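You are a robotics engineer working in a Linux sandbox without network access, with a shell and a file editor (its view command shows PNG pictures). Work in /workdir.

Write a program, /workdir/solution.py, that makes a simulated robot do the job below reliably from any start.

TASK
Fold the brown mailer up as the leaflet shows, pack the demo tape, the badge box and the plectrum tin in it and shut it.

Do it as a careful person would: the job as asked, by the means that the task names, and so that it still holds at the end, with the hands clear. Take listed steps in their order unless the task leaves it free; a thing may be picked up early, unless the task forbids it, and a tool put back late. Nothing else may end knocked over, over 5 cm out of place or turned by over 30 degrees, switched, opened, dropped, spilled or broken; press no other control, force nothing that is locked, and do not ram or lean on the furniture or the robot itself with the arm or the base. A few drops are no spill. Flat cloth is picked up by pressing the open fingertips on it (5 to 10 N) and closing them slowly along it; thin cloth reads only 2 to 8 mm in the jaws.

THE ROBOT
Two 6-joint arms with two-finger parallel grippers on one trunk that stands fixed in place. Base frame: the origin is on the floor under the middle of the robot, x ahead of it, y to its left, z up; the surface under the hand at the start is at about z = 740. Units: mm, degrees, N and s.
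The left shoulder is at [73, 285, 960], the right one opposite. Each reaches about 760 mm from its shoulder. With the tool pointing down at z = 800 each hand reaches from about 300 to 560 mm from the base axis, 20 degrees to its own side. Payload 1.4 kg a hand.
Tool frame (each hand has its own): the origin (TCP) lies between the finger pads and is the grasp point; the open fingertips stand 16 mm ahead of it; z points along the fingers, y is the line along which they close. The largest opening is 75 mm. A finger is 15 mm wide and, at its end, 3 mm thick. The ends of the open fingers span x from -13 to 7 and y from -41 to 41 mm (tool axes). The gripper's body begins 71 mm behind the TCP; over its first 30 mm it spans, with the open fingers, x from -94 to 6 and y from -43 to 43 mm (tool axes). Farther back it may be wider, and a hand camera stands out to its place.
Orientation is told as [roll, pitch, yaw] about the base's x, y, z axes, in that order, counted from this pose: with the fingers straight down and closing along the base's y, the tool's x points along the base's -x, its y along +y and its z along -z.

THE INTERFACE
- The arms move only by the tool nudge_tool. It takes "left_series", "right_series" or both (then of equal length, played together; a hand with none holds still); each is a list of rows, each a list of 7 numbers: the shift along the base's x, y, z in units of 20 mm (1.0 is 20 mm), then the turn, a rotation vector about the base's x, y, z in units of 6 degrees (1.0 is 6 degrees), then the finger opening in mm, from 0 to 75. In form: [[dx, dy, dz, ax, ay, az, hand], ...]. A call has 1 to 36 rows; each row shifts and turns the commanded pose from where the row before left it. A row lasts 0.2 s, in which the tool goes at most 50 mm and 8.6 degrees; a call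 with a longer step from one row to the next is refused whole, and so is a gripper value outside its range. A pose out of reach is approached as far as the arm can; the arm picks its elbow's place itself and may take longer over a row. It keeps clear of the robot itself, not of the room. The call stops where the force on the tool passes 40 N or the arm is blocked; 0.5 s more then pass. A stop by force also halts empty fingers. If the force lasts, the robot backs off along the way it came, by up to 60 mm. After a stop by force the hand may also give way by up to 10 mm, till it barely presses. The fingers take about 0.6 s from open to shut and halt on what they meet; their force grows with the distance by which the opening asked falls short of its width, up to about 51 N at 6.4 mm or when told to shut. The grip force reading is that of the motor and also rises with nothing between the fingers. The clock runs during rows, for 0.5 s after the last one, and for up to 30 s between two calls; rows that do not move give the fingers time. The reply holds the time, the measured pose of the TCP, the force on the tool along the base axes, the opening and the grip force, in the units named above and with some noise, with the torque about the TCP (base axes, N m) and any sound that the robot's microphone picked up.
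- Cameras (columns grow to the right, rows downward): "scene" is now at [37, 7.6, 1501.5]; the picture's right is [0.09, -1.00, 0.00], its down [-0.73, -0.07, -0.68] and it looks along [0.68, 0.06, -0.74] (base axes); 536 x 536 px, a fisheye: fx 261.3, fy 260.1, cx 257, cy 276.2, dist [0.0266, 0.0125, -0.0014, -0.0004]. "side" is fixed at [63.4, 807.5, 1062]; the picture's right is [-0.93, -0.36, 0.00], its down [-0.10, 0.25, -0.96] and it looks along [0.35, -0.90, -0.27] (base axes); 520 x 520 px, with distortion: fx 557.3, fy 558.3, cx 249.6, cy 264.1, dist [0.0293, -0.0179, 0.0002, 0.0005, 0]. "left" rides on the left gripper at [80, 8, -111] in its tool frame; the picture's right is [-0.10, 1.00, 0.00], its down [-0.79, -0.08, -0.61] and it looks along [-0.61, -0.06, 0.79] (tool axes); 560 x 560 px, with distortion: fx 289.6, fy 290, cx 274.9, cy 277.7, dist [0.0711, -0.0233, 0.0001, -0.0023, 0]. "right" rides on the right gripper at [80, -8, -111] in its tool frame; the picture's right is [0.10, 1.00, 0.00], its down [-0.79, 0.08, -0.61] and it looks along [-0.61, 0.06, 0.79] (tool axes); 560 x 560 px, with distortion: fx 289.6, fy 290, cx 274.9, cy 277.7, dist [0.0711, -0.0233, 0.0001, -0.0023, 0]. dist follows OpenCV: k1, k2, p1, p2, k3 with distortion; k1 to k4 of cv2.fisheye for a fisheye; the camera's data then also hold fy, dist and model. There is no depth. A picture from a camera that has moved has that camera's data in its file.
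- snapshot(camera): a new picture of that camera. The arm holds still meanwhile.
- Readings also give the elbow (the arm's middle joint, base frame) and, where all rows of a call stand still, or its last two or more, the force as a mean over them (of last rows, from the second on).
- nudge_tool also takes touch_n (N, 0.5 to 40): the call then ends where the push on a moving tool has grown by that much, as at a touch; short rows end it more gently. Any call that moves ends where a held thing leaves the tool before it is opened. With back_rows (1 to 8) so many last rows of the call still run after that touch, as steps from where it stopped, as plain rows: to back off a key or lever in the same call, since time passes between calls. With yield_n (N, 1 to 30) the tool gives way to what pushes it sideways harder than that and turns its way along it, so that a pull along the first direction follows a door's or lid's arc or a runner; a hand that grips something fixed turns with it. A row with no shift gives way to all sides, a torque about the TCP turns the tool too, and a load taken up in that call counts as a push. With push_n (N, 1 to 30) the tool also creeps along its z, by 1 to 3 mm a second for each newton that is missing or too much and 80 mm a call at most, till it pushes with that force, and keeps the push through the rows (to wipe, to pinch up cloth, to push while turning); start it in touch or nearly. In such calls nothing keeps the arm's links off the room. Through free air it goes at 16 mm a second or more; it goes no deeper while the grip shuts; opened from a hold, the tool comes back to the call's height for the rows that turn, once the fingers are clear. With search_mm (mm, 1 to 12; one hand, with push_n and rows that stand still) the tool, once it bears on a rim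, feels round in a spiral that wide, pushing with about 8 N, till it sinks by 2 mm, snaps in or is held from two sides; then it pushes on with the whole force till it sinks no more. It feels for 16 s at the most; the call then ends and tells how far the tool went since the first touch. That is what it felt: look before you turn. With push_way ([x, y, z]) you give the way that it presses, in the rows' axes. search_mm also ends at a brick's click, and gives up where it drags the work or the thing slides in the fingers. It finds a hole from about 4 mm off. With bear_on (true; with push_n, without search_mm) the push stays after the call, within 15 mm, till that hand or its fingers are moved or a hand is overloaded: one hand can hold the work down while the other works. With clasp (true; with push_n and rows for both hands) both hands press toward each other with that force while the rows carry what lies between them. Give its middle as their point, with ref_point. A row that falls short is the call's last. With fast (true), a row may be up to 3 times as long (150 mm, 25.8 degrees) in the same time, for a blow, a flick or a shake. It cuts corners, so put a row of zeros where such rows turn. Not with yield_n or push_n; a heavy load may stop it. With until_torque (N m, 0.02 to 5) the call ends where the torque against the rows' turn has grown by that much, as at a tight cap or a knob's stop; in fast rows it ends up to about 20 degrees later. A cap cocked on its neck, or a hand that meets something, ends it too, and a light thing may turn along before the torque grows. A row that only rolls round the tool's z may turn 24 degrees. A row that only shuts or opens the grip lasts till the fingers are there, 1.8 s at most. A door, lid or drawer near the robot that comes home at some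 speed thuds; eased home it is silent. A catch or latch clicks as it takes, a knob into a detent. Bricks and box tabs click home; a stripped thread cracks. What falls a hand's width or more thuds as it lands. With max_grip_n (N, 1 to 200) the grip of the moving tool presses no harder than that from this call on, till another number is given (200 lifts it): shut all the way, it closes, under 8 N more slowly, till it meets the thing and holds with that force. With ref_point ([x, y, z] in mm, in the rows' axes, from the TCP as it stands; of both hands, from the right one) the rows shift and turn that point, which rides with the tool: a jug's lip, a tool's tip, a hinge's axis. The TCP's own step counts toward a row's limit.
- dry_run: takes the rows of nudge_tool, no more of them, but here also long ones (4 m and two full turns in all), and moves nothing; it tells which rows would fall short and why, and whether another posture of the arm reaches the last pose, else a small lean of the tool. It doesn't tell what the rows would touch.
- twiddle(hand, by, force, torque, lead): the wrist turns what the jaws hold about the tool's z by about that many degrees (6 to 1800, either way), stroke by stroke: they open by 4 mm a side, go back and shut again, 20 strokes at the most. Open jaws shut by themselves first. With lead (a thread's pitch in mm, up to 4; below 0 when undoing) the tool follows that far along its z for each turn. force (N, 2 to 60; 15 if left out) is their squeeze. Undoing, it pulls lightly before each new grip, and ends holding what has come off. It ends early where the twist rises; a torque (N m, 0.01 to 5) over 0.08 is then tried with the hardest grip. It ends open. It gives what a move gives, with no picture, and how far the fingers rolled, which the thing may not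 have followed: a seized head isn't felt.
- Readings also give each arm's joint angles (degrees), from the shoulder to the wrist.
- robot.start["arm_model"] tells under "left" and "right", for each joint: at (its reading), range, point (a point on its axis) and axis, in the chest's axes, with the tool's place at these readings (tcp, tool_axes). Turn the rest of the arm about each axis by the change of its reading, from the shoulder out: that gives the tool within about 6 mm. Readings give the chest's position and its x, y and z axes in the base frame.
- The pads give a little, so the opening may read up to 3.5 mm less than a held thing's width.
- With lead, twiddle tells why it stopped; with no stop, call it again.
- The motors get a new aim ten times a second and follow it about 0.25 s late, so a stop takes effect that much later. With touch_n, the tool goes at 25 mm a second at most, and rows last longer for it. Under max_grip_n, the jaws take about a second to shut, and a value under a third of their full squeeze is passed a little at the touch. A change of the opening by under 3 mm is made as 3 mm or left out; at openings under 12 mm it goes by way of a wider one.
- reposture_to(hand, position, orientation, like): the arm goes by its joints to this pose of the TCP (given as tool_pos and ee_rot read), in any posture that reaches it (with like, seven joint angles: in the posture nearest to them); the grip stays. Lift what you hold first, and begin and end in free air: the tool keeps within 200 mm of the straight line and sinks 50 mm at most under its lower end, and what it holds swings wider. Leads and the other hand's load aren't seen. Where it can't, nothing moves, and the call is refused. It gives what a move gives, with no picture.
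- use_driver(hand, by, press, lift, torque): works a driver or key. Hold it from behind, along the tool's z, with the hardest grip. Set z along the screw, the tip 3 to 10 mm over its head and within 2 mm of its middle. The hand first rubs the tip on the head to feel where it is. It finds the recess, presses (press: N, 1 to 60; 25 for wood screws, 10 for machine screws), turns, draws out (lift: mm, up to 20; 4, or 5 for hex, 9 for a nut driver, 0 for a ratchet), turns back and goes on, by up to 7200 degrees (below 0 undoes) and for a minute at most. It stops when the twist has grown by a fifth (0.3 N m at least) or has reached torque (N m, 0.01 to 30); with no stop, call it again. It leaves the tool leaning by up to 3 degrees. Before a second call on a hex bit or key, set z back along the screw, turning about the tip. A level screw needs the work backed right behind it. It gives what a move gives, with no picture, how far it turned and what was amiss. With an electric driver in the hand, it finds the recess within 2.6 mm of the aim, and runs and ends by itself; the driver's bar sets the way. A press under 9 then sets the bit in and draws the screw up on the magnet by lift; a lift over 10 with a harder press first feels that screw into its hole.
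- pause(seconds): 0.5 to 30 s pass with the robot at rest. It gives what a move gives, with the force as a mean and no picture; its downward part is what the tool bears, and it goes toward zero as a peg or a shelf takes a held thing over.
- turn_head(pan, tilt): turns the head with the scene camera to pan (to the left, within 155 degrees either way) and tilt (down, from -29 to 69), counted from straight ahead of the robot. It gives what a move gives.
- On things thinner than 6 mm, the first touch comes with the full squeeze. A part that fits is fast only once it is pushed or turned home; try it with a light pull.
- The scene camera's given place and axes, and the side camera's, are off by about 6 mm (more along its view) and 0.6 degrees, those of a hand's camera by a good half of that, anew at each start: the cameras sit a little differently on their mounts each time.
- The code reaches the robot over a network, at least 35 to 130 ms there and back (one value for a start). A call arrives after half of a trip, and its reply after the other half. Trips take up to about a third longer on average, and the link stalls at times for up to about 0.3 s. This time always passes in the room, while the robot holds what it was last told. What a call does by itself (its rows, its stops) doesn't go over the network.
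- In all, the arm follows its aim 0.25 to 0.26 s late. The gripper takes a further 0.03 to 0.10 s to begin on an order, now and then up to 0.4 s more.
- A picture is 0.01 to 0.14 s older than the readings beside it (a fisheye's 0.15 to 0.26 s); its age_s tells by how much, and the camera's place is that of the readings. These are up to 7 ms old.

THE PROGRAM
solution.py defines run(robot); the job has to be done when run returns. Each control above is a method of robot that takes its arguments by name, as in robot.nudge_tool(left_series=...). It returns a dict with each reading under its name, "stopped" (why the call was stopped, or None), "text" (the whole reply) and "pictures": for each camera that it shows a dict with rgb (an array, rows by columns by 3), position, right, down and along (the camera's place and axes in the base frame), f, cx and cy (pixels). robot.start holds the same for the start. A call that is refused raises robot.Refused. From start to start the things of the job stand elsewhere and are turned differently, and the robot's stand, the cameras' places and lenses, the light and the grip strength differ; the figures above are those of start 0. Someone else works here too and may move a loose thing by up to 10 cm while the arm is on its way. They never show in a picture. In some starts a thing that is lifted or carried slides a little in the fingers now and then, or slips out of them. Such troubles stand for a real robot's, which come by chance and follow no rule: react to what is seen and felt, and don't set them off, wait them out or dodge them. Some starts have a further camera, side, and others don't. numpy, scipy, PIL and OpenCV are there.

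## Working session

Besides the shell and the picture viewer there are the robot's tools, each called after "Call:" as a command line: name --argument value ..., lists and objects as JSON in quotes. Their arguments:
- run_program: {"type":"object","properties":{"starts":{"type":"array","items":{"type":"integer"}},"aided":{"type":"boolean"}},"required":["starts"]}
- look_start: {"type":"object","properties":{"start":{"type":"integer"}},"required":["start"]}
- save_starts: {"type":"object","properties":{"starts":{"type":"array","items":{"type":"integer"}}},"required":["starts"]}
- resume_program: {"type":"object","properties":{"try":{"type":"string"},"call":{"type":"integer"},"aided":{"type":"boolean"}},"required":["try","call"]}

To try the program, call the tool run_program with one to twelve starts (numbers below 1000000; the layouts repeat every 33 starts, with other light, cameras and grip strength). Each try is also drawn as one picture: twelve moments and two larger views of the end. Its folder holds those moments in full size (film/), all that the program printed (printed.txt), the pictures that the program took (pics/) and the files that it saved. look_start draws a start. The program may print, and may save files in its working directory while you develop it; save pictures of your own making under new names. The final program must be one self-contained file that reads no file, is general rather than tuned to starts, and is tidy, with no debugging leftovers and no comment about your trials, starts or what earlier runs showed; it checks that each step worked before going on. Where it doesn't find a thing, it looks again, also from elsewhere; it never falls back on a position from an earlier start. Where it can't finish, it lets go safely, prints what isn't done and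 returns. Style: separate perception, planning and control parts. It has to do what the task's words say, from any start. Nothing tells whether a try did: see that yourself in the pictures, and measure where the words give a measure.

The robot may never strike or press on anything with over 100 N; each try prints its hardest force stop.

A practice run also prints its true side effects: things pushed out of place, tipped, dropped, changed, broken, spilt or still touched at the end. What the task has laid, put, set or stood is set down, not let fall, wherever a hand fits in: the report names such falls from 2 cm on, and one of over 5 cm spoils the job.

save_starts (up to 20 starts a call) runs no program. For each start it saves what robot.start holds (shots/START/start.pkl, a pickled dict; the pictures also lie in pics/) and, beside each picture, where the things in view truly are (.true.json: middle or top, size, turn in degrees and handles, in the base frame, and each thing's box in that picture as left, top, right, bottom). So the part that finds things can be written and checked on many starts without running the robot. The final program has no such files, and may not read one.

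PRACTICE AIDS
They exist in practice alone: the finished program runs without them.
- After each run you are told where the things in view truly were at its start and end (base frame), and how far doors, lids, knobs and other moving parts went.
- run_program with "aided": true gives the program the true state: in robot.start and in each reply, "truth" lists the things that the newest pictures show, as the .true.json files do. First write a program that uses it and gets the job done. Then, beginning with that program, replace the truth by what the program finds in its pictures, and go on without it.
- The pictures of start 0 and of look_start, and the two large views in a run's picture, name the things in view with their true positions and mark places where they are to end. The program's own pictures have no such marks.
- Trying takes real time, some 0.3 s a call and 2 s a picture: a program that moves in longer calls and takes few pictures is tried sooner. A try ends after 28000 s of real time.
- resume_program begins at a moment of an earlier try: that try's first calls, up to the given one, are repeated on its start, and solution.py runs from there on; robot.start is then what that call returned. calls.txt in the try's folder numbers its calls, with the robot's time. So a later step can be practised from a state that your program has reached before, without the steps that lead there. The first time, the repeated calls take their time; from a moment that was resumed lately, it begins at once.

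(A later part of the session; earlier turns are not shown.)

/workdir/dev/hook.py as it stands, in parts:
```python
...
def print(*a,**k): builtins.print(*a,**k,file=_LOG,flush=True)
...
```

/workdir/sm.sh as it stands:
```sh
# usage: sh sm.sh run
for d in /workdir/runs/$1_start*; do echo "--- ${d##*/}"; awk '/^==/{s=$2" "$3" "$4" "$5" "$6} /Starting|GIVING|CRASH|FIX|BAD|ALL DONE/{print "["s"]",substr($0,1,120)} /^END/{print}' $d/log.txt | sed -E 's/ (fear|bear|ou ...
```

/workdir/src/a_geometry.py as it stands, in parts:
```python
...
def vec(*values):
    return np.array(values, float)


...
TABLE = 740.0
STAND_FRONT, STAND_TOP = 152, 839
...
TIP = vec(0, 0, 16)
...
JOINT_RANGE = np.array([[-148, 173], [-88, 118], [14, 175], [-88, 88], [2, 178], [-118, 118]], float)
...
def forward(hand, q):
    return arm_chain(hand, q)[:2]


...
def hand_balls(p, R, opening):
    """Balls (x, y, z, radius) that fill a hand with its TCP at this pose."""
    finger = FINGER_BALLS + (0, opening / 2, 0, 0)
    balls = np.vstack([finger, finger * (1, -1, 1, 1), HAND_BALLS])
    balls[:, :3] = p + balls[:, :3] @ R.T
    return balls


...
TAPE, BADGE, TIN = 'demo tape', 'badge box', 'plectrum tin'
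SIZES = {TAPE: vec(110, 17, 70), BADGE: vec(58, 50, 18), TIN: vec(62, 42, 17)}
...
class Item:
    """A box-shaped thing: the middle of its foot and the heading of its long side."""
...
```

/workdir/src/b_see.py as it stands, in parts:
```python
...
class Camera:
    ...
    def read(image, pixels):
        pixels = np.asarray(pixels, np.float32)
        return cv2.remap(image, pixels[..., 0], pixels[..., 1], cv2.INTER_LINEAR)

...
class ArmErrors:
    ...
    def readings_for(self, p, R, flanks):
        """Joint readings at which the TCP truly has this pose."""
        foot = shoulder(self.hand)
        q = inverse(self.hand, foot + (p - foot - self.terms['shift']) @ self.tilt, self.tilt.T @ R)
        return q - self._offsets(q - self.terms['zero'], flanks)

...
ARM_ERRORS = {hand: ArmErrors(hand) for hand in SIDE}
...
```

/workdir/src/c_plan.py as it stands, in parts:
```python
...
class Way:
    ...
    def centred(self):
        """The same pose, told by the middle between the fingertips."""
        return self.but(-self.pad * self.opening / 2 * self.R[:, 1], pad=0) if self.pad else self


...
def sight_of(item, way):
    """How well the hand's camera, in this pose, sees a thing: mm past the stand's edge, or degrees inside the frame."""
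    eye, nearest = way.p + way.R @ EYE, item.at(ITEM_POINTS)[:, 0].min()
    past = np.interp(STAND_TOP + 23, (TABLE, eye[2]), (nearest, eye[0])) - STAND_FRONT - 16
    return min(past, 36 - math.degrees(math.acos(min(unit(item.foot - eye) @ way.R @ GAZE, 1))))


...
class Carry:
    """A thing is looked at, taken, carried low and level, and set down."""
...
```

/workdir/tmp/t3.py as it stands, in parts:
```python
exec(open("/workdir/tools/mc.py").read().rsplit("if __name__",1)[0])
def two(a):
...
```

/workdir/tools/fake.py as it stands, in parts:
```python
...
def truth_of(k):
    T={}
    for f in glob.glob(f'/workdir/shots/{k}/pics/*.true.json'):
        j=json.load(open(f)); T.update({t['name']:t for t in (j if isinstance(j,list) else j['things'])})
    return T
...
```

```bash
cd /workdir && cat src/e_job.py
```

```text
# ======================================================================================
# The job: each step is tried, looked at and, if need be, tried again
# ======================================================================================


class Job:
    TRIES = 4

    def __init__(self, robot):
        self.body = Body(robot)
        self.arms = self.body.arms
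        self.mailer, self.items, self.side = None, {}, 1
        self.outcomes, self.locked = [], set()

    def steps(self):
        walls = {-1: 'left', 1: 'right'}
        return [('find the mailer', self.find_bearings),
                ('make room for it', self.make_room),
                ('fold the front wall', self.fold_front),
                ('fold the back wall', self.fold_back),
                *((f'turn the {name} ears in', partial(self.fold_ears, s)) for s, name in reversed(walls.items())),
                *((f'roll the {name} wall', partial(self.fold_side, s)) for s, name in walls.items()),
                *((f'pack the {name}', partial(self.pack, name)) for name in BERTHS),
                *((f'fold the {name} wing', partial(self.fold_wing, s)) for s, name in walls.items()),
                ('fold the tuck flap', self.fold_flap),
                ('shut the lid', self.shut)]

    # Moving about

    def play(self, hand, *phases, **options):
        for ways in phases:
            self.body.move({hand: ways}, **options)

    def room(self, hand, but=None):
        mailers = [self.mailer, *self.outcomes] if self.mailer else []
        items = [item for name, item in self.items.items() if name != but]
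        return Room(mailers, items, self.arms[OTHER[hand]].balls())

    def routed(self, hand, ways):
        """These ways, with a route through free air to the first of them."""
        return self.room(hand).route(hand, self.arms[hand].here(), ways[0]) + ways[1:]

    def visit(self, hand, ways, **options):
        self.play(hand, self.routed(hand, ways), **options)

    def pose_both(self, pose):
        self.body.move({hand: self.routed(hand, [pose(hand)]) for hand in SIDE})
        self.body.get_in_step()

    def bear_down(self, hand, ways):
        """Play ways that end in a lasting push. Where the robot takes that for being blocked, push less."""
        self.play(hand, ways[:-1], settle=0)
        for share in (1, 0.82, 0.66):
            with suppress(Trouble):
                return self.play(hand, [ways[-1].but(force=share * ways[-1].force)])
        raise Trouble(f'the {hand} hand cannot bear down')

    def expect_grip(self, hand, least, what):
        if self.arms[hand].width < least:
            raise Trouble(f'the {hand} hand has no hold of the {what}')

    def pinch(self, hand, way, what, opening=50):
        self.visit(hand, [way.back(60, opening=opening), way.but(step=15)])
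        self.play(hand, [way.but(opening=0, rows=1)], settle=2)
        self.expect_grip(hand, 1.2, what)

    def let_go(self, hand, opening=50):
        here = self.arms[hand].here()
        self.play(hand, [here.but(rows=2), here.but(opening=opening, rows=3), here.back(60, opening=opening)], settle=0)

    def lift_off(self, hand):
        here = self.arms[hand].here()
        self.play(hand, [here.but(rows=2), here.raised(850)], settle=0)

    def back_out(self):
        """Free both hands from whatever they were at."""
        for hand, arm in self.arms.items():
            if self.room(hand).clearance(hand, arm.here(), arm.width) > 25:
                continue
            here = arm.here().but(opening=min(arm.width + 25, 75) if arm.width > 0.8 else 0)
            for out in (here.back(60), here.back(25).but(50 * UP), here.but(60 * UP)):
                with suppress(Trouble):
                    self.play(hand, [here.but(rows=4), out.but(step=12)], max_grip_n=200)
                    break

    # Looking

    def survey(self, ranges=None):
        """Stand back and read the mailer's place, and the creases in ranges, from three sides."""
        self.pose_both(watching)
        guesses = [guess.bent({'base': 0}) for guess in (*self.outcomes, self.mailer)]
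        guesses += [guess.fallen_back() for guess in guesses if guess.angles['back'] > 45]
        fit = read_mailer(guesses, [self.body.view(name) for name in ('scene', *SIDE)], ranges or {})
        if fit.share < FAIR_FIT:
            self.pose_both(stowed)
            fit = read_mailer(guesses, [self.body.view('scene')], ranges or {})
        if fit.share < FAIR_FIT:
            raise Trouble('the mailer cannot be made out')
        self.mailer, self.outcomes = fit.mailer, []

    def glance(self, *hands):
        """Check the mailer's place while the hands are at work on it."""
        fit = read_mailer([self.mailer], [self.body.view(name) for name in ('scene', *hands)], {})
        if fit.share >= GOOD_FIT:
            distance, turn = offset_from(fit.mailer, (*self.mailer.pos[:2], self.mailer.yaw))
            self.mailer = self.mailer.placed(*fit.mailer.pos[:2], fit.mailer.yaw)
            if distance > 20 or turn > 10:
                raise Trouble('the mailer has moved')

    def locate(self, name):
        """Find a thing on the table: with the head's camera, else with the hands' from several places."""
        self.pose_both(stowed)
        item = find_item(self.body.view('scene'), name)
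        own = BERTHS[name].hand
        for hand, pose in ((hand, pose) for hand in (own, OTHER[own]) for pose in searching(hand)):
            if item:
                break
            self.body.move({hand: self.routed(hand, [pose]), OTHER[hand]: self.routed(OTHER[hand], [stowed(OTHER[hand])])})
            item = find_item(self.body.view(hand), name)
        if not item:
            raise Trouble(f'the {name} is not to be seen')
        self.items[name] = item

    def find_blank(self):
        self.pose_both(stowed)
        scene = self.body.view('scene')
        rough, _ = find_mailer(scene, Mailer(400, 0, 0), range(0, 360, 4), 1000)
        fit = fit_outline(rough, [scene], [(8, 0.6)], (30, 6))
        return scene, fit.mailer if fit.share >= FAIR_FIT else None

    def find_bearings(self):
        """Find the flat blank, and use it as a chart to learn where the hands and the cameras truly are."""
        self.body.call('turn_head', pan=0, tilt=62)
        (scene, blank), shots = self.find_blank(), []
        for attempt in range(self.TRIES):
            if blank is None:
                self.body.call('turn_head', pan=0, tilt=58 - 3 * attempt)
                scene, blank = self.find_blank()
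                continue
            self.mailer = blank
            self.items = {name: item for name in SIZES if (item := find_item(scene, name))}
            for hand, arm in self.arms.items():
                for view in calibration_views(hand, blank.pos, 13, attempt):
                    self.visit(hand, [view])
                    shots.append(arm.shot(self.body.camera(hand)))
                self.visit(hand, [stowed(hand)])
            scene, blank = self.find_blank()
            if blank is None or max(offset_from(blank, (*self.mailer.pos[:2], self.mailer.yaw))) > 2:
                shots = []
                continue
            errors, exact, count = calibrate(blank, shots)
            if count >= 6:
                break
        else:
            raise Trouble('the flat blank cannot be made out')
        head = locate_camera(scene, exact).cameras[0]
        self.mailer, self.body.head_pose, self.body.table_edge = exact, (head.pos, head.R), near_edge(head)
        for hand, arm in self.arms.items():
            self.body.tints[hand] = np.median([shot.camera.tint for shot in shots if shot.hand == hand], 0)
            ARM_ERRORS[hand] = errors[hand]
            arm.rebase()

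    # Trying

    def goes_well(self, action):
        """Do something; at a trouble, free the hands."""
        try:
            action()
        except Trouble as trouble:
            print(f'Starting over: {trouble}.')
            self.back_out()
            return False
        return True

    def achieve(self, done, attempt, look, tries=TRIES):
        """Make attempts, and look after each, till a thing is done."""
        for _ in range(tries):
            if done():
                return
            self.goes_well(attempt)
            if not self.goes_well(look):
                look()
        if not done():
            raise Trouble(f'it did not work in {tries} attempts')

    def achieve_fold(self, attempt, ranges, least, prepare):
        """Fold till the first crease in ranges rests at the least angle or more."""
        def prepared_attempt():
            prepare()
            attempt()
        crease = next(iter(ranges))
        self.achieve(lambda: self.mailer.angles[crease] >= least, prepared_attempt, lambda: self.survey(ranges))

    def expect(self, *shapes):
        """Note the angles that the mailer may have after the stroke that now begins."""
        self.outcomes = [self.mailer.bent(angles) for angles in shapes]

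    def is_at(self, station, distance, turn):
        return np.less((*offset_from(self.mailer, station), -self.mailer.angles['base']), (distance, turn, 8)).all()

    # The things to pack

    def close_in(self, plan):
        """Look at a thing from ever closer. Returns the plan for where it truly stands, or None if it has moved."""
        def seen_after(ways):
            self.play(hand, ways)
            return find_item(self.body.view(hand), name, near=plan.item.foot)

        hand, name = plan.hand, plan.item.name
        for closer in (False, True):
            far, near = plan.looks
            seen = seen_after([near]) or seen_after([far]) if closer else seen_after(self.routed(hand, [far]))
            if seen is None:
                raise Trouble(f'the {name} is not where it was')
            self.items[name], turn = seen, wrap(seen.yaw - plan.item.yaw, 180)
            if np.linalg.norm(seen.foot - plan.item.foot) > 15 or abs(turn) > 15:
                self.play(hand, [far], settle=0)
                return None
            plan = plan.from_place(replace(seen, yaw=plan.item.yaw + turn))
        return plan

    def pick_up(self, name, plan_for):
        """Take a thing, and return the plan that it is held for."""
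        for _ in range(self.TRIES):
            plan = plan_for(self.items[name])
            if plan is None:
                raise Trouble(f'there is no way to take the {name} where it stands')
            if plan := self.close_in(plan):
                break
        else:
            raise Trouble(f'the {name} keeps moving')
        self.play(plan.hand, plan.take, settle=2)
        if self.arms[plan.hand].finger()[2] > plan.grip.p[2] + 8:
            raise Trouble(f'the fingers have landed on the {name}')
        self.play(plan.hand, [plan.grip.but(opening=min(plan.width + 14, 75), rows=3)], settle=0)
        self.play(plan.hand, [plan.grip.but(opening=0, rows=1)], settle=9, max_grip_n=25)
        self.expect_grip(plan.hand, plan.width - 6, name)
        return plan

    def carry(self, name, plan_for):
        plan = self.pick_up(name, plan_for)
        arm = self.arms[plan.hand]
        least = arm.width - 6
        try:
            for ways in (plan.lift, plan.track, plan.lower):
                self.play(plan.hand, ways, carrying=True)
                self.expect_grip(plan.hand, least, name)
        except Trouble:
            if arm.width > least:
                self.play(plan.hand, plan.way_back(arm.here()), carrying=True)
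            raise
        self.items[name] = plan.goal
        self.play(plan.hand, plan.leave, max_grip_n=200)
        return plan

    def park(self, name, swept):
        """Bring a thing to where it is out of the way and handy for packing."""
        def parked():
            item = self.items[name]
            return out_of_the_way(item, swept) and plan_packing(item, Mailer(*WallHold.STATION))

        def plan_for(item):
            others = [other for other in self.items.values() if other.name != name]
            room = self.room(BERTHS[name].hand, but=name)
            return (plan_parking(item, parking_spots(item, others, swept), room)
                    or plan_parking(item, stopovers(item, others), room))

        self.achieve(parked, lambda: self.carry(name, plan_for), lambda: self.locate(name), 5)

    def make_room(self):
        self.side = 1 if abs(wrap(self.mailer.yaw)) <= 90 else -1
        for name in BERTHS:
            self.locate(name)
        path = [slid(self.mailer, flat_station(self.side), share) for share in np.linspace(0, 1, 9)]
        swept = np.vstack([mailer_points(blank) for blank in path])
        for name in sorted(BERTHS, key=lambda name: -abs(self.items[name].foot[1])):
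            self.park(name, swept)
        self.survey()

    def pack(self, name):
        def packed():
            return (abs(self.mailer.local(self.items[name].foot)[:2]) < (80, 52)).all()

        def attempt():
            self.park(name, mailer_points(self.mailer))
            self.bring_box(WallHold.STATION)
            plan = self.carry(name, lambda item: plan_packing(item, self.mailer))
            self.play(plan.hand, plan.exit, settle=0)

        def look():
            self.survey()
            self.visit('right', [peering(self.mailer)])
            inside = seen_in_box(self.body.view('right'), name, self.mailer)
            self.visit('right', [watching('right')], settle=0)
            if inside:
                self.items[name] = BERTHS[name].item(name, self.mailer)
            else:
                self.locate(name)

        self.achieve(packed, attempt, look, 5)

    # The mailer

    def bring_blank(self):
        def shove():
            stroke = Shove(self.mailer, station, self.body.table_edge)
            self.body.move({hand: self.routed(hand, ways) for hand, ways in stroke.approach.items()})
            for ways, result in stroke.stages:
                self.outcomes = [result]
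                self.body.move(ways, settle=0)
                lags = {hand: (ways[hand][-1].p - arm.finger()) * (1, 1, 0) for hand, arm in self.arms.items()}
                if max(map(np.linalg.norm, lags.values())) > 45:
                    break
            if further := stroke.catch_up(ways, lags):
                self.body.move(further)
            self.body.move({hand: stroke.leave(arm.here()) for hand, arm in self.arms.items()})

        station = flat_station(self.side)
        self.achieve(lambda: self.is_at(station, 22, 8), shove, self.survey, 14)

    def bring_box(self, station, distance=12, turn=4):
        def drag():
            stroke = Drag(self.mailer, station)
            self.visit(OTHER[stroke.hand], [stowed(OTHER[stroke.hand])], settle=0)
            self.pinch(stroke.hand, stroke.grip, 'front wall')
            self.outcomes = [stroke.result]
            self.play(stroke.hand, stroke.track, settle=2)
            self.mailer = stroke.result
            self.let_go(stroke.hand)

        self.achieve(lambda: self.is_at(station, distance, turn), drag, self.survey, 6)

    def fold_front(self):
        def attempt():
            hand, holder = HAND_AT[self.side], HAND_AT[-self.side]
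            self.bear_down(holder, self.routed(holder, FrontFold(self.mailer, self.side).hold))
            self.glance(holder, hand)
            stroke = FrontFold(self.mailer, self.side, next(forces))
            self.visit(hand, stroke.approach, settle=0)
            for _ in range(6 if self.mailer.angles['front'] < 15 else 0):
                self.play(hand, stroke.catch)
                self.play(hand, stroke.lift, settle=0)
                caught = stroke.edge_caught(self.arms[hand].finger(stroke.lift[-1].pad))
                self.play(hand, stroke.lower if caught else stroke.start_over, settle=0)
                if caught:
                    break
            self.expect({'front': 89, **dict.fromkeys(ears, -25)})
            self.play(hand, *stroke.fold)
            self.body.wait(3)
            self.play(hand, stroke.leave)
            self.lift_off(holder)

        forces, ears = iter((19, 21, 24, 24)), {('front ear', s): (-48, 12) for s in BOX_SIDES}
        self.achieve_fold(attempt, {'front': (0, 108), **ears}, 80, self.bring_blank)

    def fold_back(self):
        def attempt():
            hand, holder = HAND_AT[-self.side], HAND_AT[self.side]
            self.pinch(holder, BackFold(self.mailer, self.side).anchor, 'front wall')
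            self.mailer = self.mailer.placed(*BackFold.station(self.side))
            stroke = BackFold(self.mailer, self.side)
            self.body.move({holder: stroke.tip_up, hand: self.routed(hand, stroke.approach)})
            self.play(hand, stroke.scoop)
            self.play(holder, stroke.set_down, settle=0)
            self.bear_down(holder, self.routed(holder, stroke.hold))
            self.glance(holder)
            stroke = BackFold(self.mailer, self.side)
            self.expect({'back': 76, 'lid': -44, **{('back ear', s): -8 for s in BOX_SIDES}})
            self.play(hand, stroke.take, settle=2)
            self.expect_grip(hand, 1.2, 'lid')
            self.play(hand, *stroke.fold)
            self.lift_off(holder)
            self.visit(holder, [watching(holder)], settle=0)
            self.play(hand, *stroke.overfold)
            self.body.wait(4)
            self.play(hand, stroke.ease)
            self.let_go(hand)

        self.achieve_fold(attempt, {'back': (0, 96), 'lid': (-72, 24)}, 62,
                          lambda: self.bring_box(BackFold.station(self.side), 80, 30))

    def fold_ears(self, side):
        def attempt():
            hand, holder = HAND_AT[side], HAND_AT[-side]
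            self.bear_down(holder, self.routed(holder, EarFold(self.mailer, 'front', side).hold))
            self.glance(hand)
            todo = [wall for wall in ('front', 'back') if self.mailer.angles[wall + ' ear', side] < 72]
            self.expect(dict.fromkeys(ranges, 89))
            for wall in todo:
                stroke = EarFold(self.mailer, wall, side)
                self.visit(hand, stroke.approach)
                self.play(hand, stroke.take, settle=2)
                self.expect_grip(hand, 1.2, wall + ' ear')
                self.play(hand, stroke.fold)
                self.body.wait(3)
                self.play(hand, stroke.ease)
                self.play(hand, stroke.leave, settle=0)
            self.lift_off(holder)

        def prepared_attempt():
            self.bring_box(box_station(370))
            attempt()

        ranges = {('front ear', side): (-36, 108), ('back ear', side): (-12, 108)}
        self.achieve(lambda: min(self.mailer.angles[ear] for ear in ranges) >= 72, prepared_attempt,
                     lambda: self.survey(ranges))

    def seat_tabs(self, hand, stroke, opening):
        """Squeeze a rolled wall, ease the grip toward an opening and push. Returns the count of clicks so far."""
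        self.play(hand, stroke.squeeze, settle=2, max_grip_n=200)
        tight = self.arms[hand].width
        self.play(hand, stroke.ease(opening), max_grip_n=6)
        if self.arms[hand].width > tight + 0.35:
            self.play(hand, *stroke.push_home(opening))
        return self.body.clicks

    def fold_side(self, side):
        def attempt():
            hand, holder = HAND_AT[side], HAND_AT[-side]
            self.bring_box(box_station(385))
            stroke = SideFold(self.mailer, side)
            self.pinch(holder, stroke.anchor, 'far side', 40)
            self.body.move({holder: stroke.tip_up, hand: self.routed(hand, stroke.approach)})
            self.play(hand, stroke.scoop)
            self.play(holder, stroke.set_down, settle=0)
            self.mailer = self.mailer.bent({'back': 88})
            self.glance(holder)
            stroke, clicks = SideFold(self.mailer, side), self.body.clicks
            self.expect({**dict.fromkeys(ranges, 90), 'front': 88}, dict(zip(ranges, (50, 50, 65))))
            self.play(hand, *stroke.fold)
            if not stroke.dipped(self.arms[hand].finger(stroke.pad)):
                raise Trouble('the inner wall does not go into the box')
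            self.play(hand, stroke.gather, settle=0)
            if any(self.seat_tabs(hand, stroke, opening) > clicks for opening in (0, 12, 0, 12, 0)):
                self.locked.add(side)
            self.play(hand, stroke.leave, settle=0, max_grip_n=200)
            self.visit(hand, [watching(hand)], settle=0)
            self.let_go(holder, 35)

        ranges = {('outer', side): (0, 96), ('top', side): (0, 96), ('inner', side): (0, 120)}
        self.achieve(lambda: side in self.locked and self.mailer.angles['outer', side] > 75, attempt,
                     lambda: self.survey({**ranges, 'back': (66, 96)}))

    @contextmanager
    def wall_held(self, side, as_stop=False):
        hand, hold = HAND_AT[side], WallHold(self.mailer, side, as_stop)
        self.visit(hand, hold.approach)
        self.play(hand, hold.take)
        self.expect_grip(hand, 5, 'side wall')
        self.mailer = hold.result
        self.bear_down(hand, hold.hold)
        self.glance(OTHER[hand])
        yield
        self.play(hand, hold.leave, settle=0)

    def raise_lid(self, side):
        def attempt():
            with self.wall_held(-side):
                stroke = LidLift(self.mailer, side, next(tops))
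                self.expect({'lid': -2})
                self.visit(HAND_AT[side], stroke.approach)
                self.play(HAND_AT[side], stroke.push)
                self.body.wait(2)
                self.play(HAND_AT[side], stroke.leave)

        tops = iter((17, 23, 29, 29))
        self.achieve_fold(attempt, {'lid': (-60, 24)}, -14, lambda: self.bring_box(WallHold.STATION, 25, 8))

    def fold_wing(self, side):
        def attempt():
            with self.wall_held(-side, as_stop=True):
                stroke = WingFold(self.mailer, side)
                self.expect({('wing', side): 92})
                self.visit(HAND_AT[side], stroke.approach)
                self.play(HAND_AT[side], *stroke.fold)
                self.body.wait(3)
                self.play(HAND_AT[side], stroke.leave)

        self.achieve_fold(attempt, {('wing', side): (-12, 108), 'lid': (-42, 30)}, 80, lambda: self.raise_lid(side))

    def fold_flap(self):
        def attempt():
            with self.wall_held(-1):
                stroke = FlapFold(self.mailer, 1)
                self.expect({'flap': 60})
                self.visit(HAND_AT[1], stroke.approach)
                self.play(HAND_AT[1], stroke.take, settle=2)
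                self.expect_grip(HAND_AT[1], 1.2, 'tuck flap')
                self.play(HAND_AT[1], *stroke.fold)
                self.body.wait(2)
                self.play(HAND_AT[1], stroke.ease)
                self.let_go(HAND_AT[1], 40)

        self.achieve_fold(attempt, {'flap': (0, 96), 'lid': (-42, 30)}, 42,
                          lambda: self.bring_box(WallHold.STATION, 25, 8))

    def shut(self):
        def attempt():
            hand, holder = HAND_AT[1], HAND_AT[-1]
            self.bear_down(holder, self.routed(holder, Closing(self.mailer, 1).hold))
            self.glance(hand)
            stroke = Closing(self.mailer, 1)
            self.expect({'lid': 90, 'flap': 92}, {'lid': 45, 'flap': 70})
            self.visit(hand, stroke.approach)
            self.play(hand, *stroke.swing, *stroke.tuck)
            self.body.move({hand: stroke.spread, holder: stroke.unhold})
            self.play(hand, *stroke.press, settle=2)
            self.play(hand, stroke.leave)
            self.body.wait(3)

        self.achieve_fold(attempt, {'lid': (-24, 90), 'flap': (30, 108)}, 84,
                          lambda: self.bring_box(WallHold.STATION, 15, 6))

    def stand_clear(self):
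        with suppress(Trouble):
            self.back_out()
            self.pose_both(stowed)


def run(robot):
    job = Job(robot)
    steps = job.steps()
    try:
        while steps:
            steps[0][1]()
            steps.pop(0)
    except Trouble as trouble:
        print(f'Giving up: {trouble}. Not done:', '; '.join(name for name, _ in steps) + '.')
    else:
        print('The mailer is folded, packed and shut.')
    job.stand_clear()
```

```bash
cd /workdir && cat tools/fake.py tools/mc.py; grep -n "STAND_\|^EYE\|^GAZE\|^TIP\|^TABLE" src/*.py
```

```text
exec(open('/workdir/tools/lib.py').read())
import inspect,collections
def truth_of(k):
    T={}
    for f in glob.glob(f'/workdir/shots/{k}/pics/*.true.json'):
        j=json.load(open(f)); T.update({t['name']:t for t in (j if isinstance(j,list) else j['things'])})
    return T
def where():
    return '/'.join('%s:%d'%(f.function,f.lineno) for f in inspect.stack(0)[::-1] if f.filename.endswith('e_job.py') and f.function not in ('achieve','play','visit','routed','run','<lambda>','<dictcomp>','achieve_fold','prepared_attempt'))
NOTES=collections.OrderedDict()
def note(kind,v):
    k=(kind,where().split('/',1)[0].split(':')[0],where().split('/')[-1]); NOTES[k]=min(NOTES.get(k,1e9),v)
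class Fake:
    class Refused(Exception): pass
    def __init__(s,k):
        s.start=pickle.load(open(f'/workdir/shots/{k}/start.pkl','rb')); s.pose={h:pose_of(s.start,h) for h in SIDE}; s.w=dict.fromkeys(SIDE,75); s.t=0; s.n=0
    def reply(s):
        r=dict(stopped=None,text='click'); s.n+=1
        for h,(p,R) in s.pose.items():
            r[h+'_tool_pos']=p; r[h+'_joint angles']=[0]*7; r[h+'_ee_rot']=Rotation.from_matrix(R@TOOL_DOWN.T).as_euler('xyz',degrees=True); r[h+'_width']=s.w[h] if s.w[h]>0 else 60
        return r
    def nudge_tool(s,**k):
        for h in SIDE:
            rows=k.get(h+'_series',[]); assert len(rows)<=36
            for r in rows:
                r=np.array(r); assert np.linalg.norm(r[:3])<=2.5 and np.linalg.norm(r[3:6])*6<=8.6
                p,R=s.pose[h]; s.pose[h]=p,R=p+20*r[:3],rotation(6*r[3:6])@R; s.w[h]=r[6]
                m=leeway(h,Way(p+R@TIP,R))
                if m<2: note('leeway '+h,m)
        g=(cdist(*(B[:,:3] for B in [arm_balls(h,inverse(h,*s.pose[h]),s.w[h]) for h in SIDE]))-arm_balls('left',np.zeros(6),0)[:,3][None]-arm_balls('left',np.zeros(6),0)[:,3][:,None]).min()
        if g<10: note('arms',g)
        s.t+=.6+.2*max(len(k.get(h+'_series',[])) for h in SIDE); return s.reply()
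    def pause(s,seconds): s.t+=seconds; return s.reply()
    def turn_head(s,**k): return s.reply()
_route=Room.route
def route(self,hand,start,end):
    path=_route(self,hand,start,end); r=self.risk(hand,[start,*path],max(start.opening,end.opening or 0))
    if r>5: note('risk '+hand,-r)
    return path
Room.route=route
def fake_run(k,verbose=False,jitter=0,upto=99):
    global find_item,seen_in_box
    T=truth_of(k); robot=Fake(k); job=Job(robot); t=T['brown mailer']; job.mailer=Mailer(*t['centre'][:2],t['yaw']); rng=np.random.default_rng(k)
    for n in SIZES:
        if n not in T: print(k,'no truth for',n); T[n]=dict(centre=(400,-500+100*(n==TIN)) if n!=TAPE else (400,400),yaw=-50)
    job.items={n:Item(n,vec(*T[n]['centre'][:2],TABLE),T[n]['yaw']) for n in SIZES}
    def survey(ranges=None):
        job.pose_both(watching); m=(job.outcomes or [job.mailer])[0]
        if job.outcomes: m=m.placed(*(m.pos[:2]+jitter*rng.uniform(-10,10,2)),m.yaw+jitter*rng.uniform(-3,3))
        job.mailer=m; job.outcomes=[]
    job.survey=survey; job.glance=lambda *a:None; job.body.view=lambda n:None
    find_item=lambda cam,name,near=None:job.items[name]; seen_in_box=lambda *a:True
    job.pose_both(stowed); t0=time.time()
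    for name,step in job.steps()[1:upto]:
        try: step()
        except Trouble as e: print(k,'GAVE UP',name,e); break
        if verbose: print(name,round(robot.t),robot.n,round(time.time()-t0,1))
    return job,robot
if __name__=='__main__':
    for k in map(int,sys.argv[2:]):
        job,robot=fake_run(k,len(sys.argv)==3,0,int(sys.argv[1])); print('start',k,round(robot.t),*[f'\n   {a} {v:.0f}' for a,v in NOTES.items()]); NOTES.clear()
# Monte Carlo of arm errors over the fixed strokes: python3 tools/mc.py n [first_step last_step]
src=open('/workdir/tools/fake.py').read().split("if __name__")[0]; exec(src)
from multiprocessing import Pool
def sample(h,rng):
    c=np.zeros(len(ArmErrors.TYPICAL)); z=rng.normal(0,1,6)*(.35,.25,.25,2.6,1.9,2.6)+(0,.1,0,.6,0,.4); c[:6]=z
    c[18:21]=(2.8*(z[3]-.6)+rng.normal(0,3.5),rng.normal(0,1.5),rng.normal(0,2)); return ArmErrors(h,c)
SRC=open('/workdir/src/e_job.py').read().split('\n')
def tag():
    fs=[f for f in inspect.stack(0) if f.filename.endswith('e_job.py') and f.function not in ('achieve','play','visit','routed','run','<lambda>','<dictcomp>','achieve_fold','prepared_attempt','bear_down')]
    k=re.findall(r'(?:stroke|plan|hold)\.(?!hand)(\w+)',SRC[fs[0].lineno-1]); st=[f.function for f in fs if f.function not in('attempt','look')]
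    return '/'.join(st[::-1][:1]+st[:1]+k[-1:])
def note(*a): pass
_plan=Arm.plan
def plan(self,ways):
    try: aims=_plan(self,ways)
    except Trouble: W[tag()+' '+self.hand,'fail']=1; raise
    d=0;s=99
    for a in aims:
        qc=inverse(self.hand,*a.command); lim=(qc<JOINT_RANGE[:,0]+1.6)|(qc>JOINT_RANGE[:,1]-1.6)
        if lim.any():
            qq=np.clip(a.q,JOINT_RANGE[:,0]+2,JOINT_RANGE[:,1]-2); p,R=self.errors.true_pose(qq,a.flanks); d=max(d,np.linalg.norm(p+R@TIP-a.p-a.R@TIP))
            if d>3: J.setdefault(tag()+' '+self.hand,set()).update(np.flatnonzero(lim)+1)
        x,_,z,r=hand_balls(*a.command,75).T; s=min(s,(np.maximum(x-STAND_FRONT,z-STAND_TOP)-r).min())
    if d>3: k=tag()+' '+self.hand,'short'; W[k]=max(W.get(k,0),d)
    if s<3: k=tag()+' '+self.hand,'stand'; W[k]=max(W.get(k,0),3-s)
    return aims
Arm.plan=plan; Room.route=_route
def one(i):
    global W,J; W={};J={}; rng=np.random.default_rng(1000+i)
    for h in SIDE: ARM_ERRORS[h]=sample(h,rng)
    import io,contextlib; o=io.StringIO()
    with contextlib.redirect_stdout(o): fake_run(i%33,False,1,99)
    return W,J,o.getvalue()
if __name__=='__main__':
    n=int(sys.argv[1]); A=collections.defaultdict(list); JJ=collections.defaultdict(set)
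    with Pool() as P:
        for i,(W,J,o) in enumerate(P.imap(one,range(n))):
            for k,v in W.items(): A[k].append(v)
            for k,v in J.items(): JJ[k]|=v
            if 'GAVE' in o: print(i,[l for l in o.split('\n') if 'GAVE' in l][0][:110])
    for k,v in sorted(A.items(),key=lambda kv:-sum(kv[1])-20*len(kv[1])*(kv[0][1]=='fail'))[:32]: print(*k,len(v),np.round(sorted(v)[::-1][:5]),[int(j) for j in JJ.get(k[0],())])
src/a_geometry.py:69:TABLE = 740.0
src/a_geometry.py:70:STAND_FRONT, STAND_TOP = 152, 839
src/a_geometry.py:75:TIP = vec(0, 0, 16)
src/a_geometry.py:76:EYE, GAZE = vec(80, 0, -111) - TIP, unit((-0.61, 0, 0.79))
src/b_see.py:109:    x, y = np.meshgrid(np.arange(STAND_FRONT, 380, 3), np.arange(-450, 450, 10), indexing='ij')
src/b_see.py:111:    return x[pale.mean(1) < 0.2].max(initial=STAND_FRONT) + 3
src/c_plan.py:65:        return min(joints, (np.maximum(x - STAND_FRONT, z - STAND_TOP) - radius).min())
src/c_plan.py:72:    past = np.interp(STAND_TOP + 23, (TABLE, eye[2]), (nearest, eye[0])) - STAND_FRONT - 16
```

```bash
cd /workdir && nproc && (time python3 tools/fake.py 2 $(seq 0 32) 2>&1 | tail -90)
```

```text
2
start 0 58
start 1 76
start 2 35
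start 3 78
start 4 83
start 5 78
start 6 77
start 7 82
start 8 80
start 9 83
start 10 83
start 11 58
start 12 84
start 13 81
start 14 81
start 15 79
start 16 55
start 17 83
start 18 80
start 19 80
start 20 77
start 21 78
start 22 78
start 23 80
start 24 81
start 25 78
start 26 80
start 27 59
start 28 81
start 29 82
start 30 76
start 31 81
start 32 82 
   ('leeway right', 'pose_both', 'pose_both:49') 2
real	1m13.687s
user	1m13.566s
sys	0m0.252s
```

```bash
cd /workdir && cat > tmp/t.py <<'EOF'
exec(open("/workdir/tools/mc.py").read().rsplit("if __name__",1)[0])
it=Item(BADGE,vec(169,-187,TABLE),27)
print(SIZES)
def parts(hand,w):
    p,R=w.centred().p-w.R@TIP,w.R
    q=ARM_ERRORS[hand].readings_for(p,R,0)
    j=min((q - JOINT_RANGE[:, 0]).min(), (JOINT_RANGE[:, 1] - q).min())
    x,_,z,r=hand_balls(*forward(hand,q),75).T
    return round(j),round((np.maximum(x-STAND_FRONT,z-STAND_TOP)-r).min())
for turn in (0,90,180,270):
  for lean in (0,15,-15,30,-28,-35,45):
    c=Carry('right',it,replace(it,foot=vec(300,-300,TABLE)),turn,lean)
    print(turn,lean,'grip',parts('right',c.grip),'above',parts('right',c.take[0]),'looks',[(parts('right',l),round(sight_of(it,l))) for l in c.looks])
EOF
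python3 tmp/t.py; sed -n 60,135p src/a_geometry.py
```

```text
{'demo tape': array([110.,  17.,  70.]), 'badge box': array([58., 50., 18.]), 'plectrum tin': array([62., 42., 17.])}
0 0 grip (-33, -48) above (-33, -39) looks [((-34, -6), 18), ((-33, -29), 22)]
0 15 grip (-42, -38) above (-43, -36) looks [((-45, 2), 18), ((-44, -22), 22)]
0 -15 grip (-17, -61) above (-17, -44) looks [((-34, -1), 15), ((-25, -30), 18)]
0 30 grip (-49, -28) above (-49, -27) looks [((-51, 11), 18), ((-50, -7), 21)]
0 -28 grip (-14, -77) above (-10, -51) looks [((-25, -10), 1), ((-36, -36), 18)]
0 -35 grip (-12, -88) above (-11, -59) looks [((-6, -18), -11), ((-24, -49), 6)]
0 45 grip (-53, -22) above (-53, -17) looks [((-55, 34), 17), ((-54, 7), 21)]
90 0 grip (11, -47) above (14, -40) looks [((32, 19), -2), ((27, 14), 5)]
90 15 grip (5, -48) above (5, -39) looks [((12, 12), -12), ((15, 1), -3)]
90 -15 grip (12, -40) above (14, -38) looks [((34, 32), 9), ((29, 27), 10)]
90 30 grip (-13, -54) above (-13, -43) looks [((-7, -1), -22), ((-3, -8), -10)]
90 -28 grip (16, -36) above (17, -35) looks [((35, 24), 11), ((30, 15), 15)]
90 -35 grip (20, -35) above (20, -34) looks [((35, 9), 8), ((30, -2), 9)]
90 45 grip (-28, -75) above (-28, -46) looks [((-24, -14), -33), ((-20, -42), -20)]
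180 0 grip (22, -21) above (25, -16) looks [((41, 41), -22), ((37, 40), -19)]
180 15 grip (9, -36) above (12, -25) looks [((24, 17), -49), ((20, 15), -45)]
180 -15 grip (37, -15) above (38, -14) looks [((30, 66), 5), ((39, 57), 6)]
180 30 grip (-4, -47) above (0, -33) looks [((8, -2), -84), ((4, -7), -78)]
180 -28 grip (43, -14) above (37, -14) looks [((18, 63), 10), ((27, 46), 13)]
180 -35 grip (36, -14) above (30, -13) looks [((16, 31), 11), ((23, 31), 18)]
180 45 grip (-15, -75) above (-8, -43) looks [((-3, -16), -123), ((-10, -41), -98)]
270 0 grip (18, -60) above (20, -44) looks [((29, -6), 16), ((22, -35), 14)]
270 15 grip (12, -54) above (15, -41) looks [((22, -9), 18), ((16, -35), 22)]
270 -15 grip (27, -65) above (28, -47) looks [((39, -3), 10), ((33, -32), 9)]
270 30 grip (11, -49) above (14, -38) looks [((10, -11), 18), ((16, -28), 21)]
270 -28 grip (36, -76) above (37, -51) looks [((34, -6), 8), ((43, -37), 9)]
270 -35 grip (42, -88) above (42, -58) looks [((30, -18), 2), ((39, -43), 15)]
270 45 grip (5, -44) above (5, -36) looks [((-17, -9), 17), ((-9, -29), 21)]
    return rotation((0, angle, 0))


def rot_z(angle):
    return rotation((0, 0, angle))


ZERO = vec(0, 0, 0)
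UP = vec(0, 0, 1)
TABLE = 740.0
STAND_FRONT, STAND_TOP = 152, 839

SIDE = {'left': 1, 'right': -1}
OTHER = {'left': 'right', 'right': 'left'}
TOOL_DOWN = np.diag([-1.0, 1.0, -1.0])
TIP = vec(0, 0, 16)
EYE, GAZE = vec(80, 0, -111) - TIP, unit((-0.61, 0, 0.79))
WRIST_TO_TCP = vec(44, 0, 166.3)
JOINT_RANGE = np.array([[-148, 173], [-88, 118], [14, 175], [-88, 88], [2, 178], [-118, 118]], float)


def shoulder(hand):
    return vec(60, 300 * SIDE[hand], 960)


def arm_chain(hand, q):
    """Pose of the TCP at joint angles q, with a point on each joint's axis and that axis."""
    s = SIDE[hand]
    R = rot_z(-s * q[0])
    points, axes = [shoulder(hand)], [-s * UP]
    for link, angle in zip(((20, 0, 0), (0, 0, 264), (-60, 0, 245)), q[1:4]):
        points.append(points[-1] + R @ link)
        axes.append(R[:, 1])
        R = R @ rot_y(angle)
    wrist = points[-1] + 74 * R[:, 2]
    axes.append(-s * R[:, 0])
    R = R @ rot_x(-s * q[4])
    axes.append(R[:, 1])
    R = R @ rot_y(q[5]) @ rot_x(90 * s)
    return wrist + R @ WRIST_TO_TCP, R, np.array(points + [wrist, wrist]), np.array(axes)


def forward(hand, q):
    return arm_chain(hand, q)[:2]


def inverse(hand, p, R):
    """Joint angles that put the TCP at a pose; out of reach, those of the straight arm."""
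    s = SIDE[hand]
    wrist = p - R @ WRIST_TO_TCP - shoulder(hand)
    swing = heading(wrist)
    local = rot_z(-swing) @ R
    z = local[:, 2]
    pitch = math.degrees(math.atan2(z[0], z[2])) % 360
    side_tilt = math.degrees(math.atan2(math.hypot(z[0], z[2]), -s * z[1]))
    rest = (rot_y(pitch) @ rot_x(-s * side_tilt)).T @ local @ rot_x(-90 * s)
    c, n = cos_sin(pitch)
    out, up = math.hypot(wrist[0], wrist[1]) - 20 - 74 * n, wrist[2] - 74 * c
    upper, fore = 264, math.hypot(60, 245)
    bend = (out ** 2 + up ** 2 - upper ** 2 - fore ** 2) / (2 * upper * fore)
    bend = math.acos(max(-1, min(bend, 1)))
    lift = math.degrees(math.atan2(out, up) - math.atan2(fore * math.sin(bend), upper + fore * math.cos(bend)))
    elbow = math.degrees(bend + math.atan2(60, 245))
    return vec(-s * swing, lift, elbow, pitch - lift - elbow, side_tilt, heading((rest[0, 0], rest[0, 2])))


def joint_torques(hand, q, force, torque=ZERO, point=ZERO):
    """Joint torques with which a point of the tool exerts a force and a torque."""
    p, R, points, axes = arm_chain(hand, q)
    return np.cross(axes, p + R @ point - points) @ force / 1000 + axes @ torque


def weight_torques(hand, q):
    """Torques that the arm's own weight puts on its joints."""
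    _, R, points, axes = arm_chain(hand, q)
    centres = np.vstack([(points[1:4] + points[2:5]) / 2, points[4] + 70 * R[:, 2]])
```

```bash
cd /workdir && sed -n 135,200p src/a_geometry.py; ls; ls runs 2>/dev/null | tail -5; ls tries 2>/dev/null | tail
```

```text
    centres = np.vstack([(points[1:4] + points[2:5]) / 2, points[4] + 70 * R[:, 2]])
    carried = np.array([[1, 1, 1, 1], [1, 1, 1, 1], [0, 1, 1, 1], [0, 0, 1, 1], [0, 0, 0, 1], [0, 0, 0, 1]])
    weights = carried * vec(1.4, 1.0, 0.5, 1.0) * 9.81
    levers = np.cross(centres[None] - points[:, None], -UP) / 1000
    return np.einsum('jk,jkc,jc->j', weights, levers, axes)


FINGER_BALLS = np.array([[0, 2, 10, 7], [-8, 4, -6, 13], [-18, 7, -26, 21], [-12, 10, -48, 20], [-50, 7, -48, 20],
                         [-80, 5, -56, 14]], float)
HAND_BALLS = np.array([[-15, 25, -72, 24], [-15, -25, -72, 24], [-72, 25, -72, 24], [-72, -25, -72, 24],
                       [-44, 0, -110, 36], [-44, 0, -150, 36], [-44, 0, -180, 38], [20, 0, -124, 10],
                       [50, 0, -124, 10], [88, 0, -122, 24]], float)


def hand_balls(p, R, opening):
    """Balls (x, y, z, radius) that fill a hand with its TCP at this pose."""
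    finger = FINGER_BALLS + (0, opening / 2, 0, 0)
    balls = np.vstack([finger, finger * (1, -1, 1, 1), HAND_BALLS])
    balls[:, :3] = p + balls[:, :3] @ R.T
    return balls


def arm_balls(hand, q, opening):
    """Balls that fill an arm, from the fingertips to the shoulder."""
    p, R, points, axes = arm_chain(hand, q)
    motor = points[4] + np.outer((45, 85), SIDE[hand] * axes[4])
    links = np.vstack([np.linspace(points[3], points[2], 6), np.linspace(points[2], points[1], 6)])
    return np.vstack([hand_balls(p, R, opening), np.c_[motor, np.full(2, 38)], np.c_[links, np.full(12, 48)]])


def tool_axes(back, camera):
    """Tool orientation with the wrist toward `back` from the fingertips and the camera toward `camera`."""
    z = -unit(back)
    x = unit(camera - z * (camera @ z))
    return np.column_stack([x, np.cross(z, x), z])


CARD = 2.7
BOX_SIDES = (1, -1)
HAND_AT = {1: 'right', -1: 'left'}


def mailer_panels():
    """The flat blank: panel -> (parent, way from the base to its crease, distance of the crease, outline).

    The origin is the middle of the base, y points from the front wall to the lid, and the panels that
    come in pairs are keyed (name, side) with the side the sign of their x. The base hinges on the table at its
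    back edge: a negative angle there means that the weight of the open lid has tipped the mailer back.
    """
    def mirrored(half):
        return half + [(-x, y) for x, y in half[::-1]]

    panels = {
        'base': (None, (0, 1), 56.5, mirrored([(90.5, -56.5), (90.5, 56.5)])),
        'front': ('base', (0, -1), 56.5,
                  mirrored([(3.6, -120.7), (6.7, -122.8), (9.5, -129.5), (86.3, -129.5), (86.3, -56.5)])),
        'back': ('base', (0, 1), 56.5, mirrored([(86.3, 56.5), (86.3, 129.5)])),
        'lid': ('back', (0, 1), 129.5, mirrored([(80, 129.5), (80, 239)])),
        'flap': ('lid', (0, 1), 239, mirrored([(75, 239), (75, 282.5), (70, 297), (60, 303), (52, 304.2)])),
    }
    ear = [(87.5, 128), (114.3, 125.8), (139.5, 112), (139.5, 64.3), (135.8, 60.3), (87.5, 60.3)]
    inner = [(170.5, 54), (242.5, 51), (242.5, 41), (244.5, 38.5), (244.5, 21), (242.5, 19)]
    wing = [(80, 133.8), (90, 135.5), (100, 139), (111, 146), (122.5, 155.8), (133.8, 168.8), (142.6, 180.5),
            (142.6, 212), (80, 232.5)]
    for s in BOX_SIDES:
        for name, parent, crease, outline in (
__pycache__
dev
last.sh
lg.sh
log.txt
mk.sh
pics
runs
shots
show.sh
sm.sh
solution.py
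src
start0
tmp
tools
097_start27
097_start28
097_start29
097_start30
097_start32
```

View /workdir/start0/pics/000_side.png

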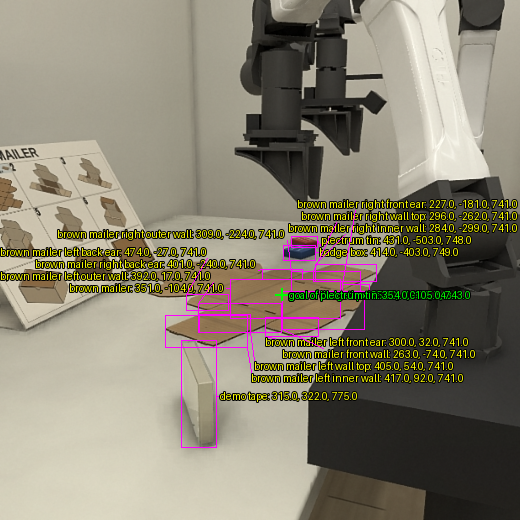

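```bash
cd /workdir && cat > tmp/t.py <<'EOF'
exec(open("/workdir/tools/mc.py").read().rsplit("if __name__",1)[0])
j=json.load(open('start0/pics/000_side.json')); print({k:j[k] for k in j if k!='rgb'})
P=np.array(j['position']); 
def ray(u,v): return np.array(j['right'])*(u-j['cx'])/j['f']+np.array(j['down'])*(v-j['cy'])/j['f']+np.array(j['along'])
r=ray(309,350); a=P+r*(839-P[2])/r[2]; print('top corner',a)
r=ray(307,435); b=P+r*(a[1]-P[1])/r[1]; print('bottom',b)
for n in SIZES:
    L=[(round(t['centre'][0]),round(t['centre'][1]),round(t['yaw'])) for k in range(33) for t in [truth_of(k).get(n)] if t]
    print(n,sorted(L))
EOF
python3 tmp/t.py; sed -n 1,60p lg.sh; sh sm.sh 097 | head -40
```

```text
{'position': [63.4, 807.5, 1062.0], 'right': [-0.9333, -0.3592, 0.0], 'down': [-0.0956, 0.2483, -0.964], 'along': [0.3463, -0.8996, -0.2661], 'f': 557.3, 'cx': 249.6, 'cy': 264.1, 'fy': 558.3, 'dist': [0.0293, -0.0179, 0.0002, 0.0005, 0], 'model': 'radial', 'age_s': 0.03}
top corner [188.21 323.73 839.  ]
bottom [187.57 323.73 746.19]
demo tape [(282, 204, -56), (292, 231, -52), (306, 341, -87), (315, 322, -53), (320, 246, -92), (333, 278, -95), (333, 431, -89), (341, 376, -97), (356, 215, -83), (394, 293, -104), (398, 386, -100), (404, 284, -107), (419, 324, -64), (420, 395, -78), (420, 445, -78), (421, 356, -58), (422, 324, -79), (439, 297, -47), (440, 376, -56), (452, 256, -68), (454, 337, -40), (460, 161, -81), (460, 353, -105), (469, 474, -79), (471, 370, -91), (472, 291, -86), (486, 314, -103), (487, 357, -109), (488, 415, -113), (496, 245, -115), (527, 198, -108), (535, 317, -55), (538, 387, -91)]
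badge box [(186, -470, 175), (223, -347, 157), (252, -240, 19), (261, -300, 160), (272, -245, 69), (274, -334, -122), (287, -526, 32), (290, -343, -31), (294, -349, -82), (295, -312, 138), (303, -313, -133), (316, -474, -58), (318, -329, -169), (322, -183, 43), (328, -456, -21), (336, -187, -54), (347, -252, -80), (358, -341, 90), (365, -383, 19), (373, -391, -104), (386, -530, 6), (400, -389, 74), (414, -403, -108), (417, -446, 152), (437, -159, 112), (449, -215, -70), (454, -234, -63), (475, -306, 123), (504, -325, 2), (549, -192, 79), (550, -248, -151), (587, -323, -105), (595, -288, 109)]
plectrum tin [(213, -385, 77), (237, -252, -140), (244, -351, 52), (303, -123, -79), (347, -257, 55), (359, -360, 34), (373, -411, -139), (405, -522, -153), (409, -310, -97), (410, -418, -73), (415, -286, 51), (428, -288, 144), (431, -503, -37), (438, -154, 125), (439, -566, 1), (439, -346, 109), (445, -375, 95), (455, -330, 22), (456, -254, 50), (479, -536, 40), (487, -443, -3), (514, -131, -92), (525, -346, -16), (527, -235, 46), (536, -248, -59), (546, -347, 52), (550, -342, -107), (558, -236, -75), (563, -209, 96), (585, -425, 106), (608, -230, 92), (635, -273, -30), (659, -475, 25)]
# usage: sh lg.sh run start 'from pattern' [lines]
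sed -n "/$3/,\$p" /workdir/runs/$1_start$2/log.txt | sed -E 's/ (fear|bear)[+-]\+[0-9]+//g; s/-0([,)])/0\1/g; s/; the commanded pose.*//' | sed -E "s/ (dem|bad|ple)=[-0-9,T]+/${5:+&}/g" | cut -c1-170 | head -${4:-40}
--- 097_start22
[148 fold the back wall] 157 GLANCE 124/235=0.53 0.2s d (9,1,-1) back-7 BAD 
[426 shut the lid sim] ALL DONE
END front=89 back=91 lid=89 flap=90 top+=87 inner+=92 wing+=98 top-=93 inner-=86 wing-=98 @=415,0,-90 dem=445,0,778,-89 bad=397,-30,752,180 ple=399,29,751,0 sim 909 real 1414
--- 097_start25
[427 shut the lid sim] ALL DONE
END front=89 back=91 lid=89 flap=91 top+=88 inner+=92 wing+=99 top-=89 inner-=90 wing-=90 @=423,2,-89 dem=453,0,778,-89 bad=410,-27,752,180 ple=411,31,751,-180 sim 862 real 1387
--- 097_start26
[59 make room for it] Starting over: the badge box is not where it was.
[59 make room for it] Starting over: the badge box is not to be seen.
[59 make room for it] GIVING UP make room for it the badge box is not to be seen
END @=325,-2,-42 dem=345,471,775,-46 bad=169,-187,749,27 ple=526,-468,748,0 sim 257 real 331
--- 097_start27
[291 pack the badge box] Starting over: stopped in row 6 (right hand): the held thing left the tool
[430 shut the lid sim] ALL DONE
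END front=89 back=91 lid=89 flap=91 top+=89 inner+=91 wing+=99 top-=94 inner-=86 wing-=99 @=418,5,-89 dem=450,6,778,-89 bad=402,-23,752,1 ple=403,35,751,-179 sim 880 real 1406
--- 097_start28
[444 shut the lid sim] ALL DONE
END front=89 back=91 lid=89 flap=90 top+=89 inner+=91 wing+=99 top-=90 inner-=89 wing-=89 @=428,2,-90 dem=459,2,778,-90 bad=413,-29,752,1 ple=415,33,751,-1 sim 911 real 1446
--- 097_start29
[424 shut the lid sim] ALL DONE
END front=89 back=91 lid=89 flap=91 top+=88 inner+=91 wing+=96 top-=93 inner-=86 wing-=97 @=417,4,-90 dem=447,4,778,-89 bad=401,-28,752,-180 ple=403,31,751,-179 sim 872 real 1349
--- 097_start30
[159 fold the back wall] 168 GLANCE 130/250=0.52 0.2s d (8,1,1) back-7 BAD 
[445 shut the lid sim] ALL DONE
END front=90 back=91 lid=89 flap=90 top+=89 inner+=90 wing+=99 top-=90 inner-=89 wing-=93 @=413,-2,-90 dem=440,-4,778,-91 bad=399,-32,752,180 ple=400,26,751,-1 sim 896 real 1378
--- 097_start32
[487 shut the lid sim] ALL DONE
END front=89 back=91 lid=89 flap=91 top+=87 inner+=92 wing+=99 top-=93 inner-=86 wing-=98 @=423,-6,-90 dem=452,-4,778,-90 bad=410,-37,752,-180 ple=410,21,751,179 sim 992 real 1535
```

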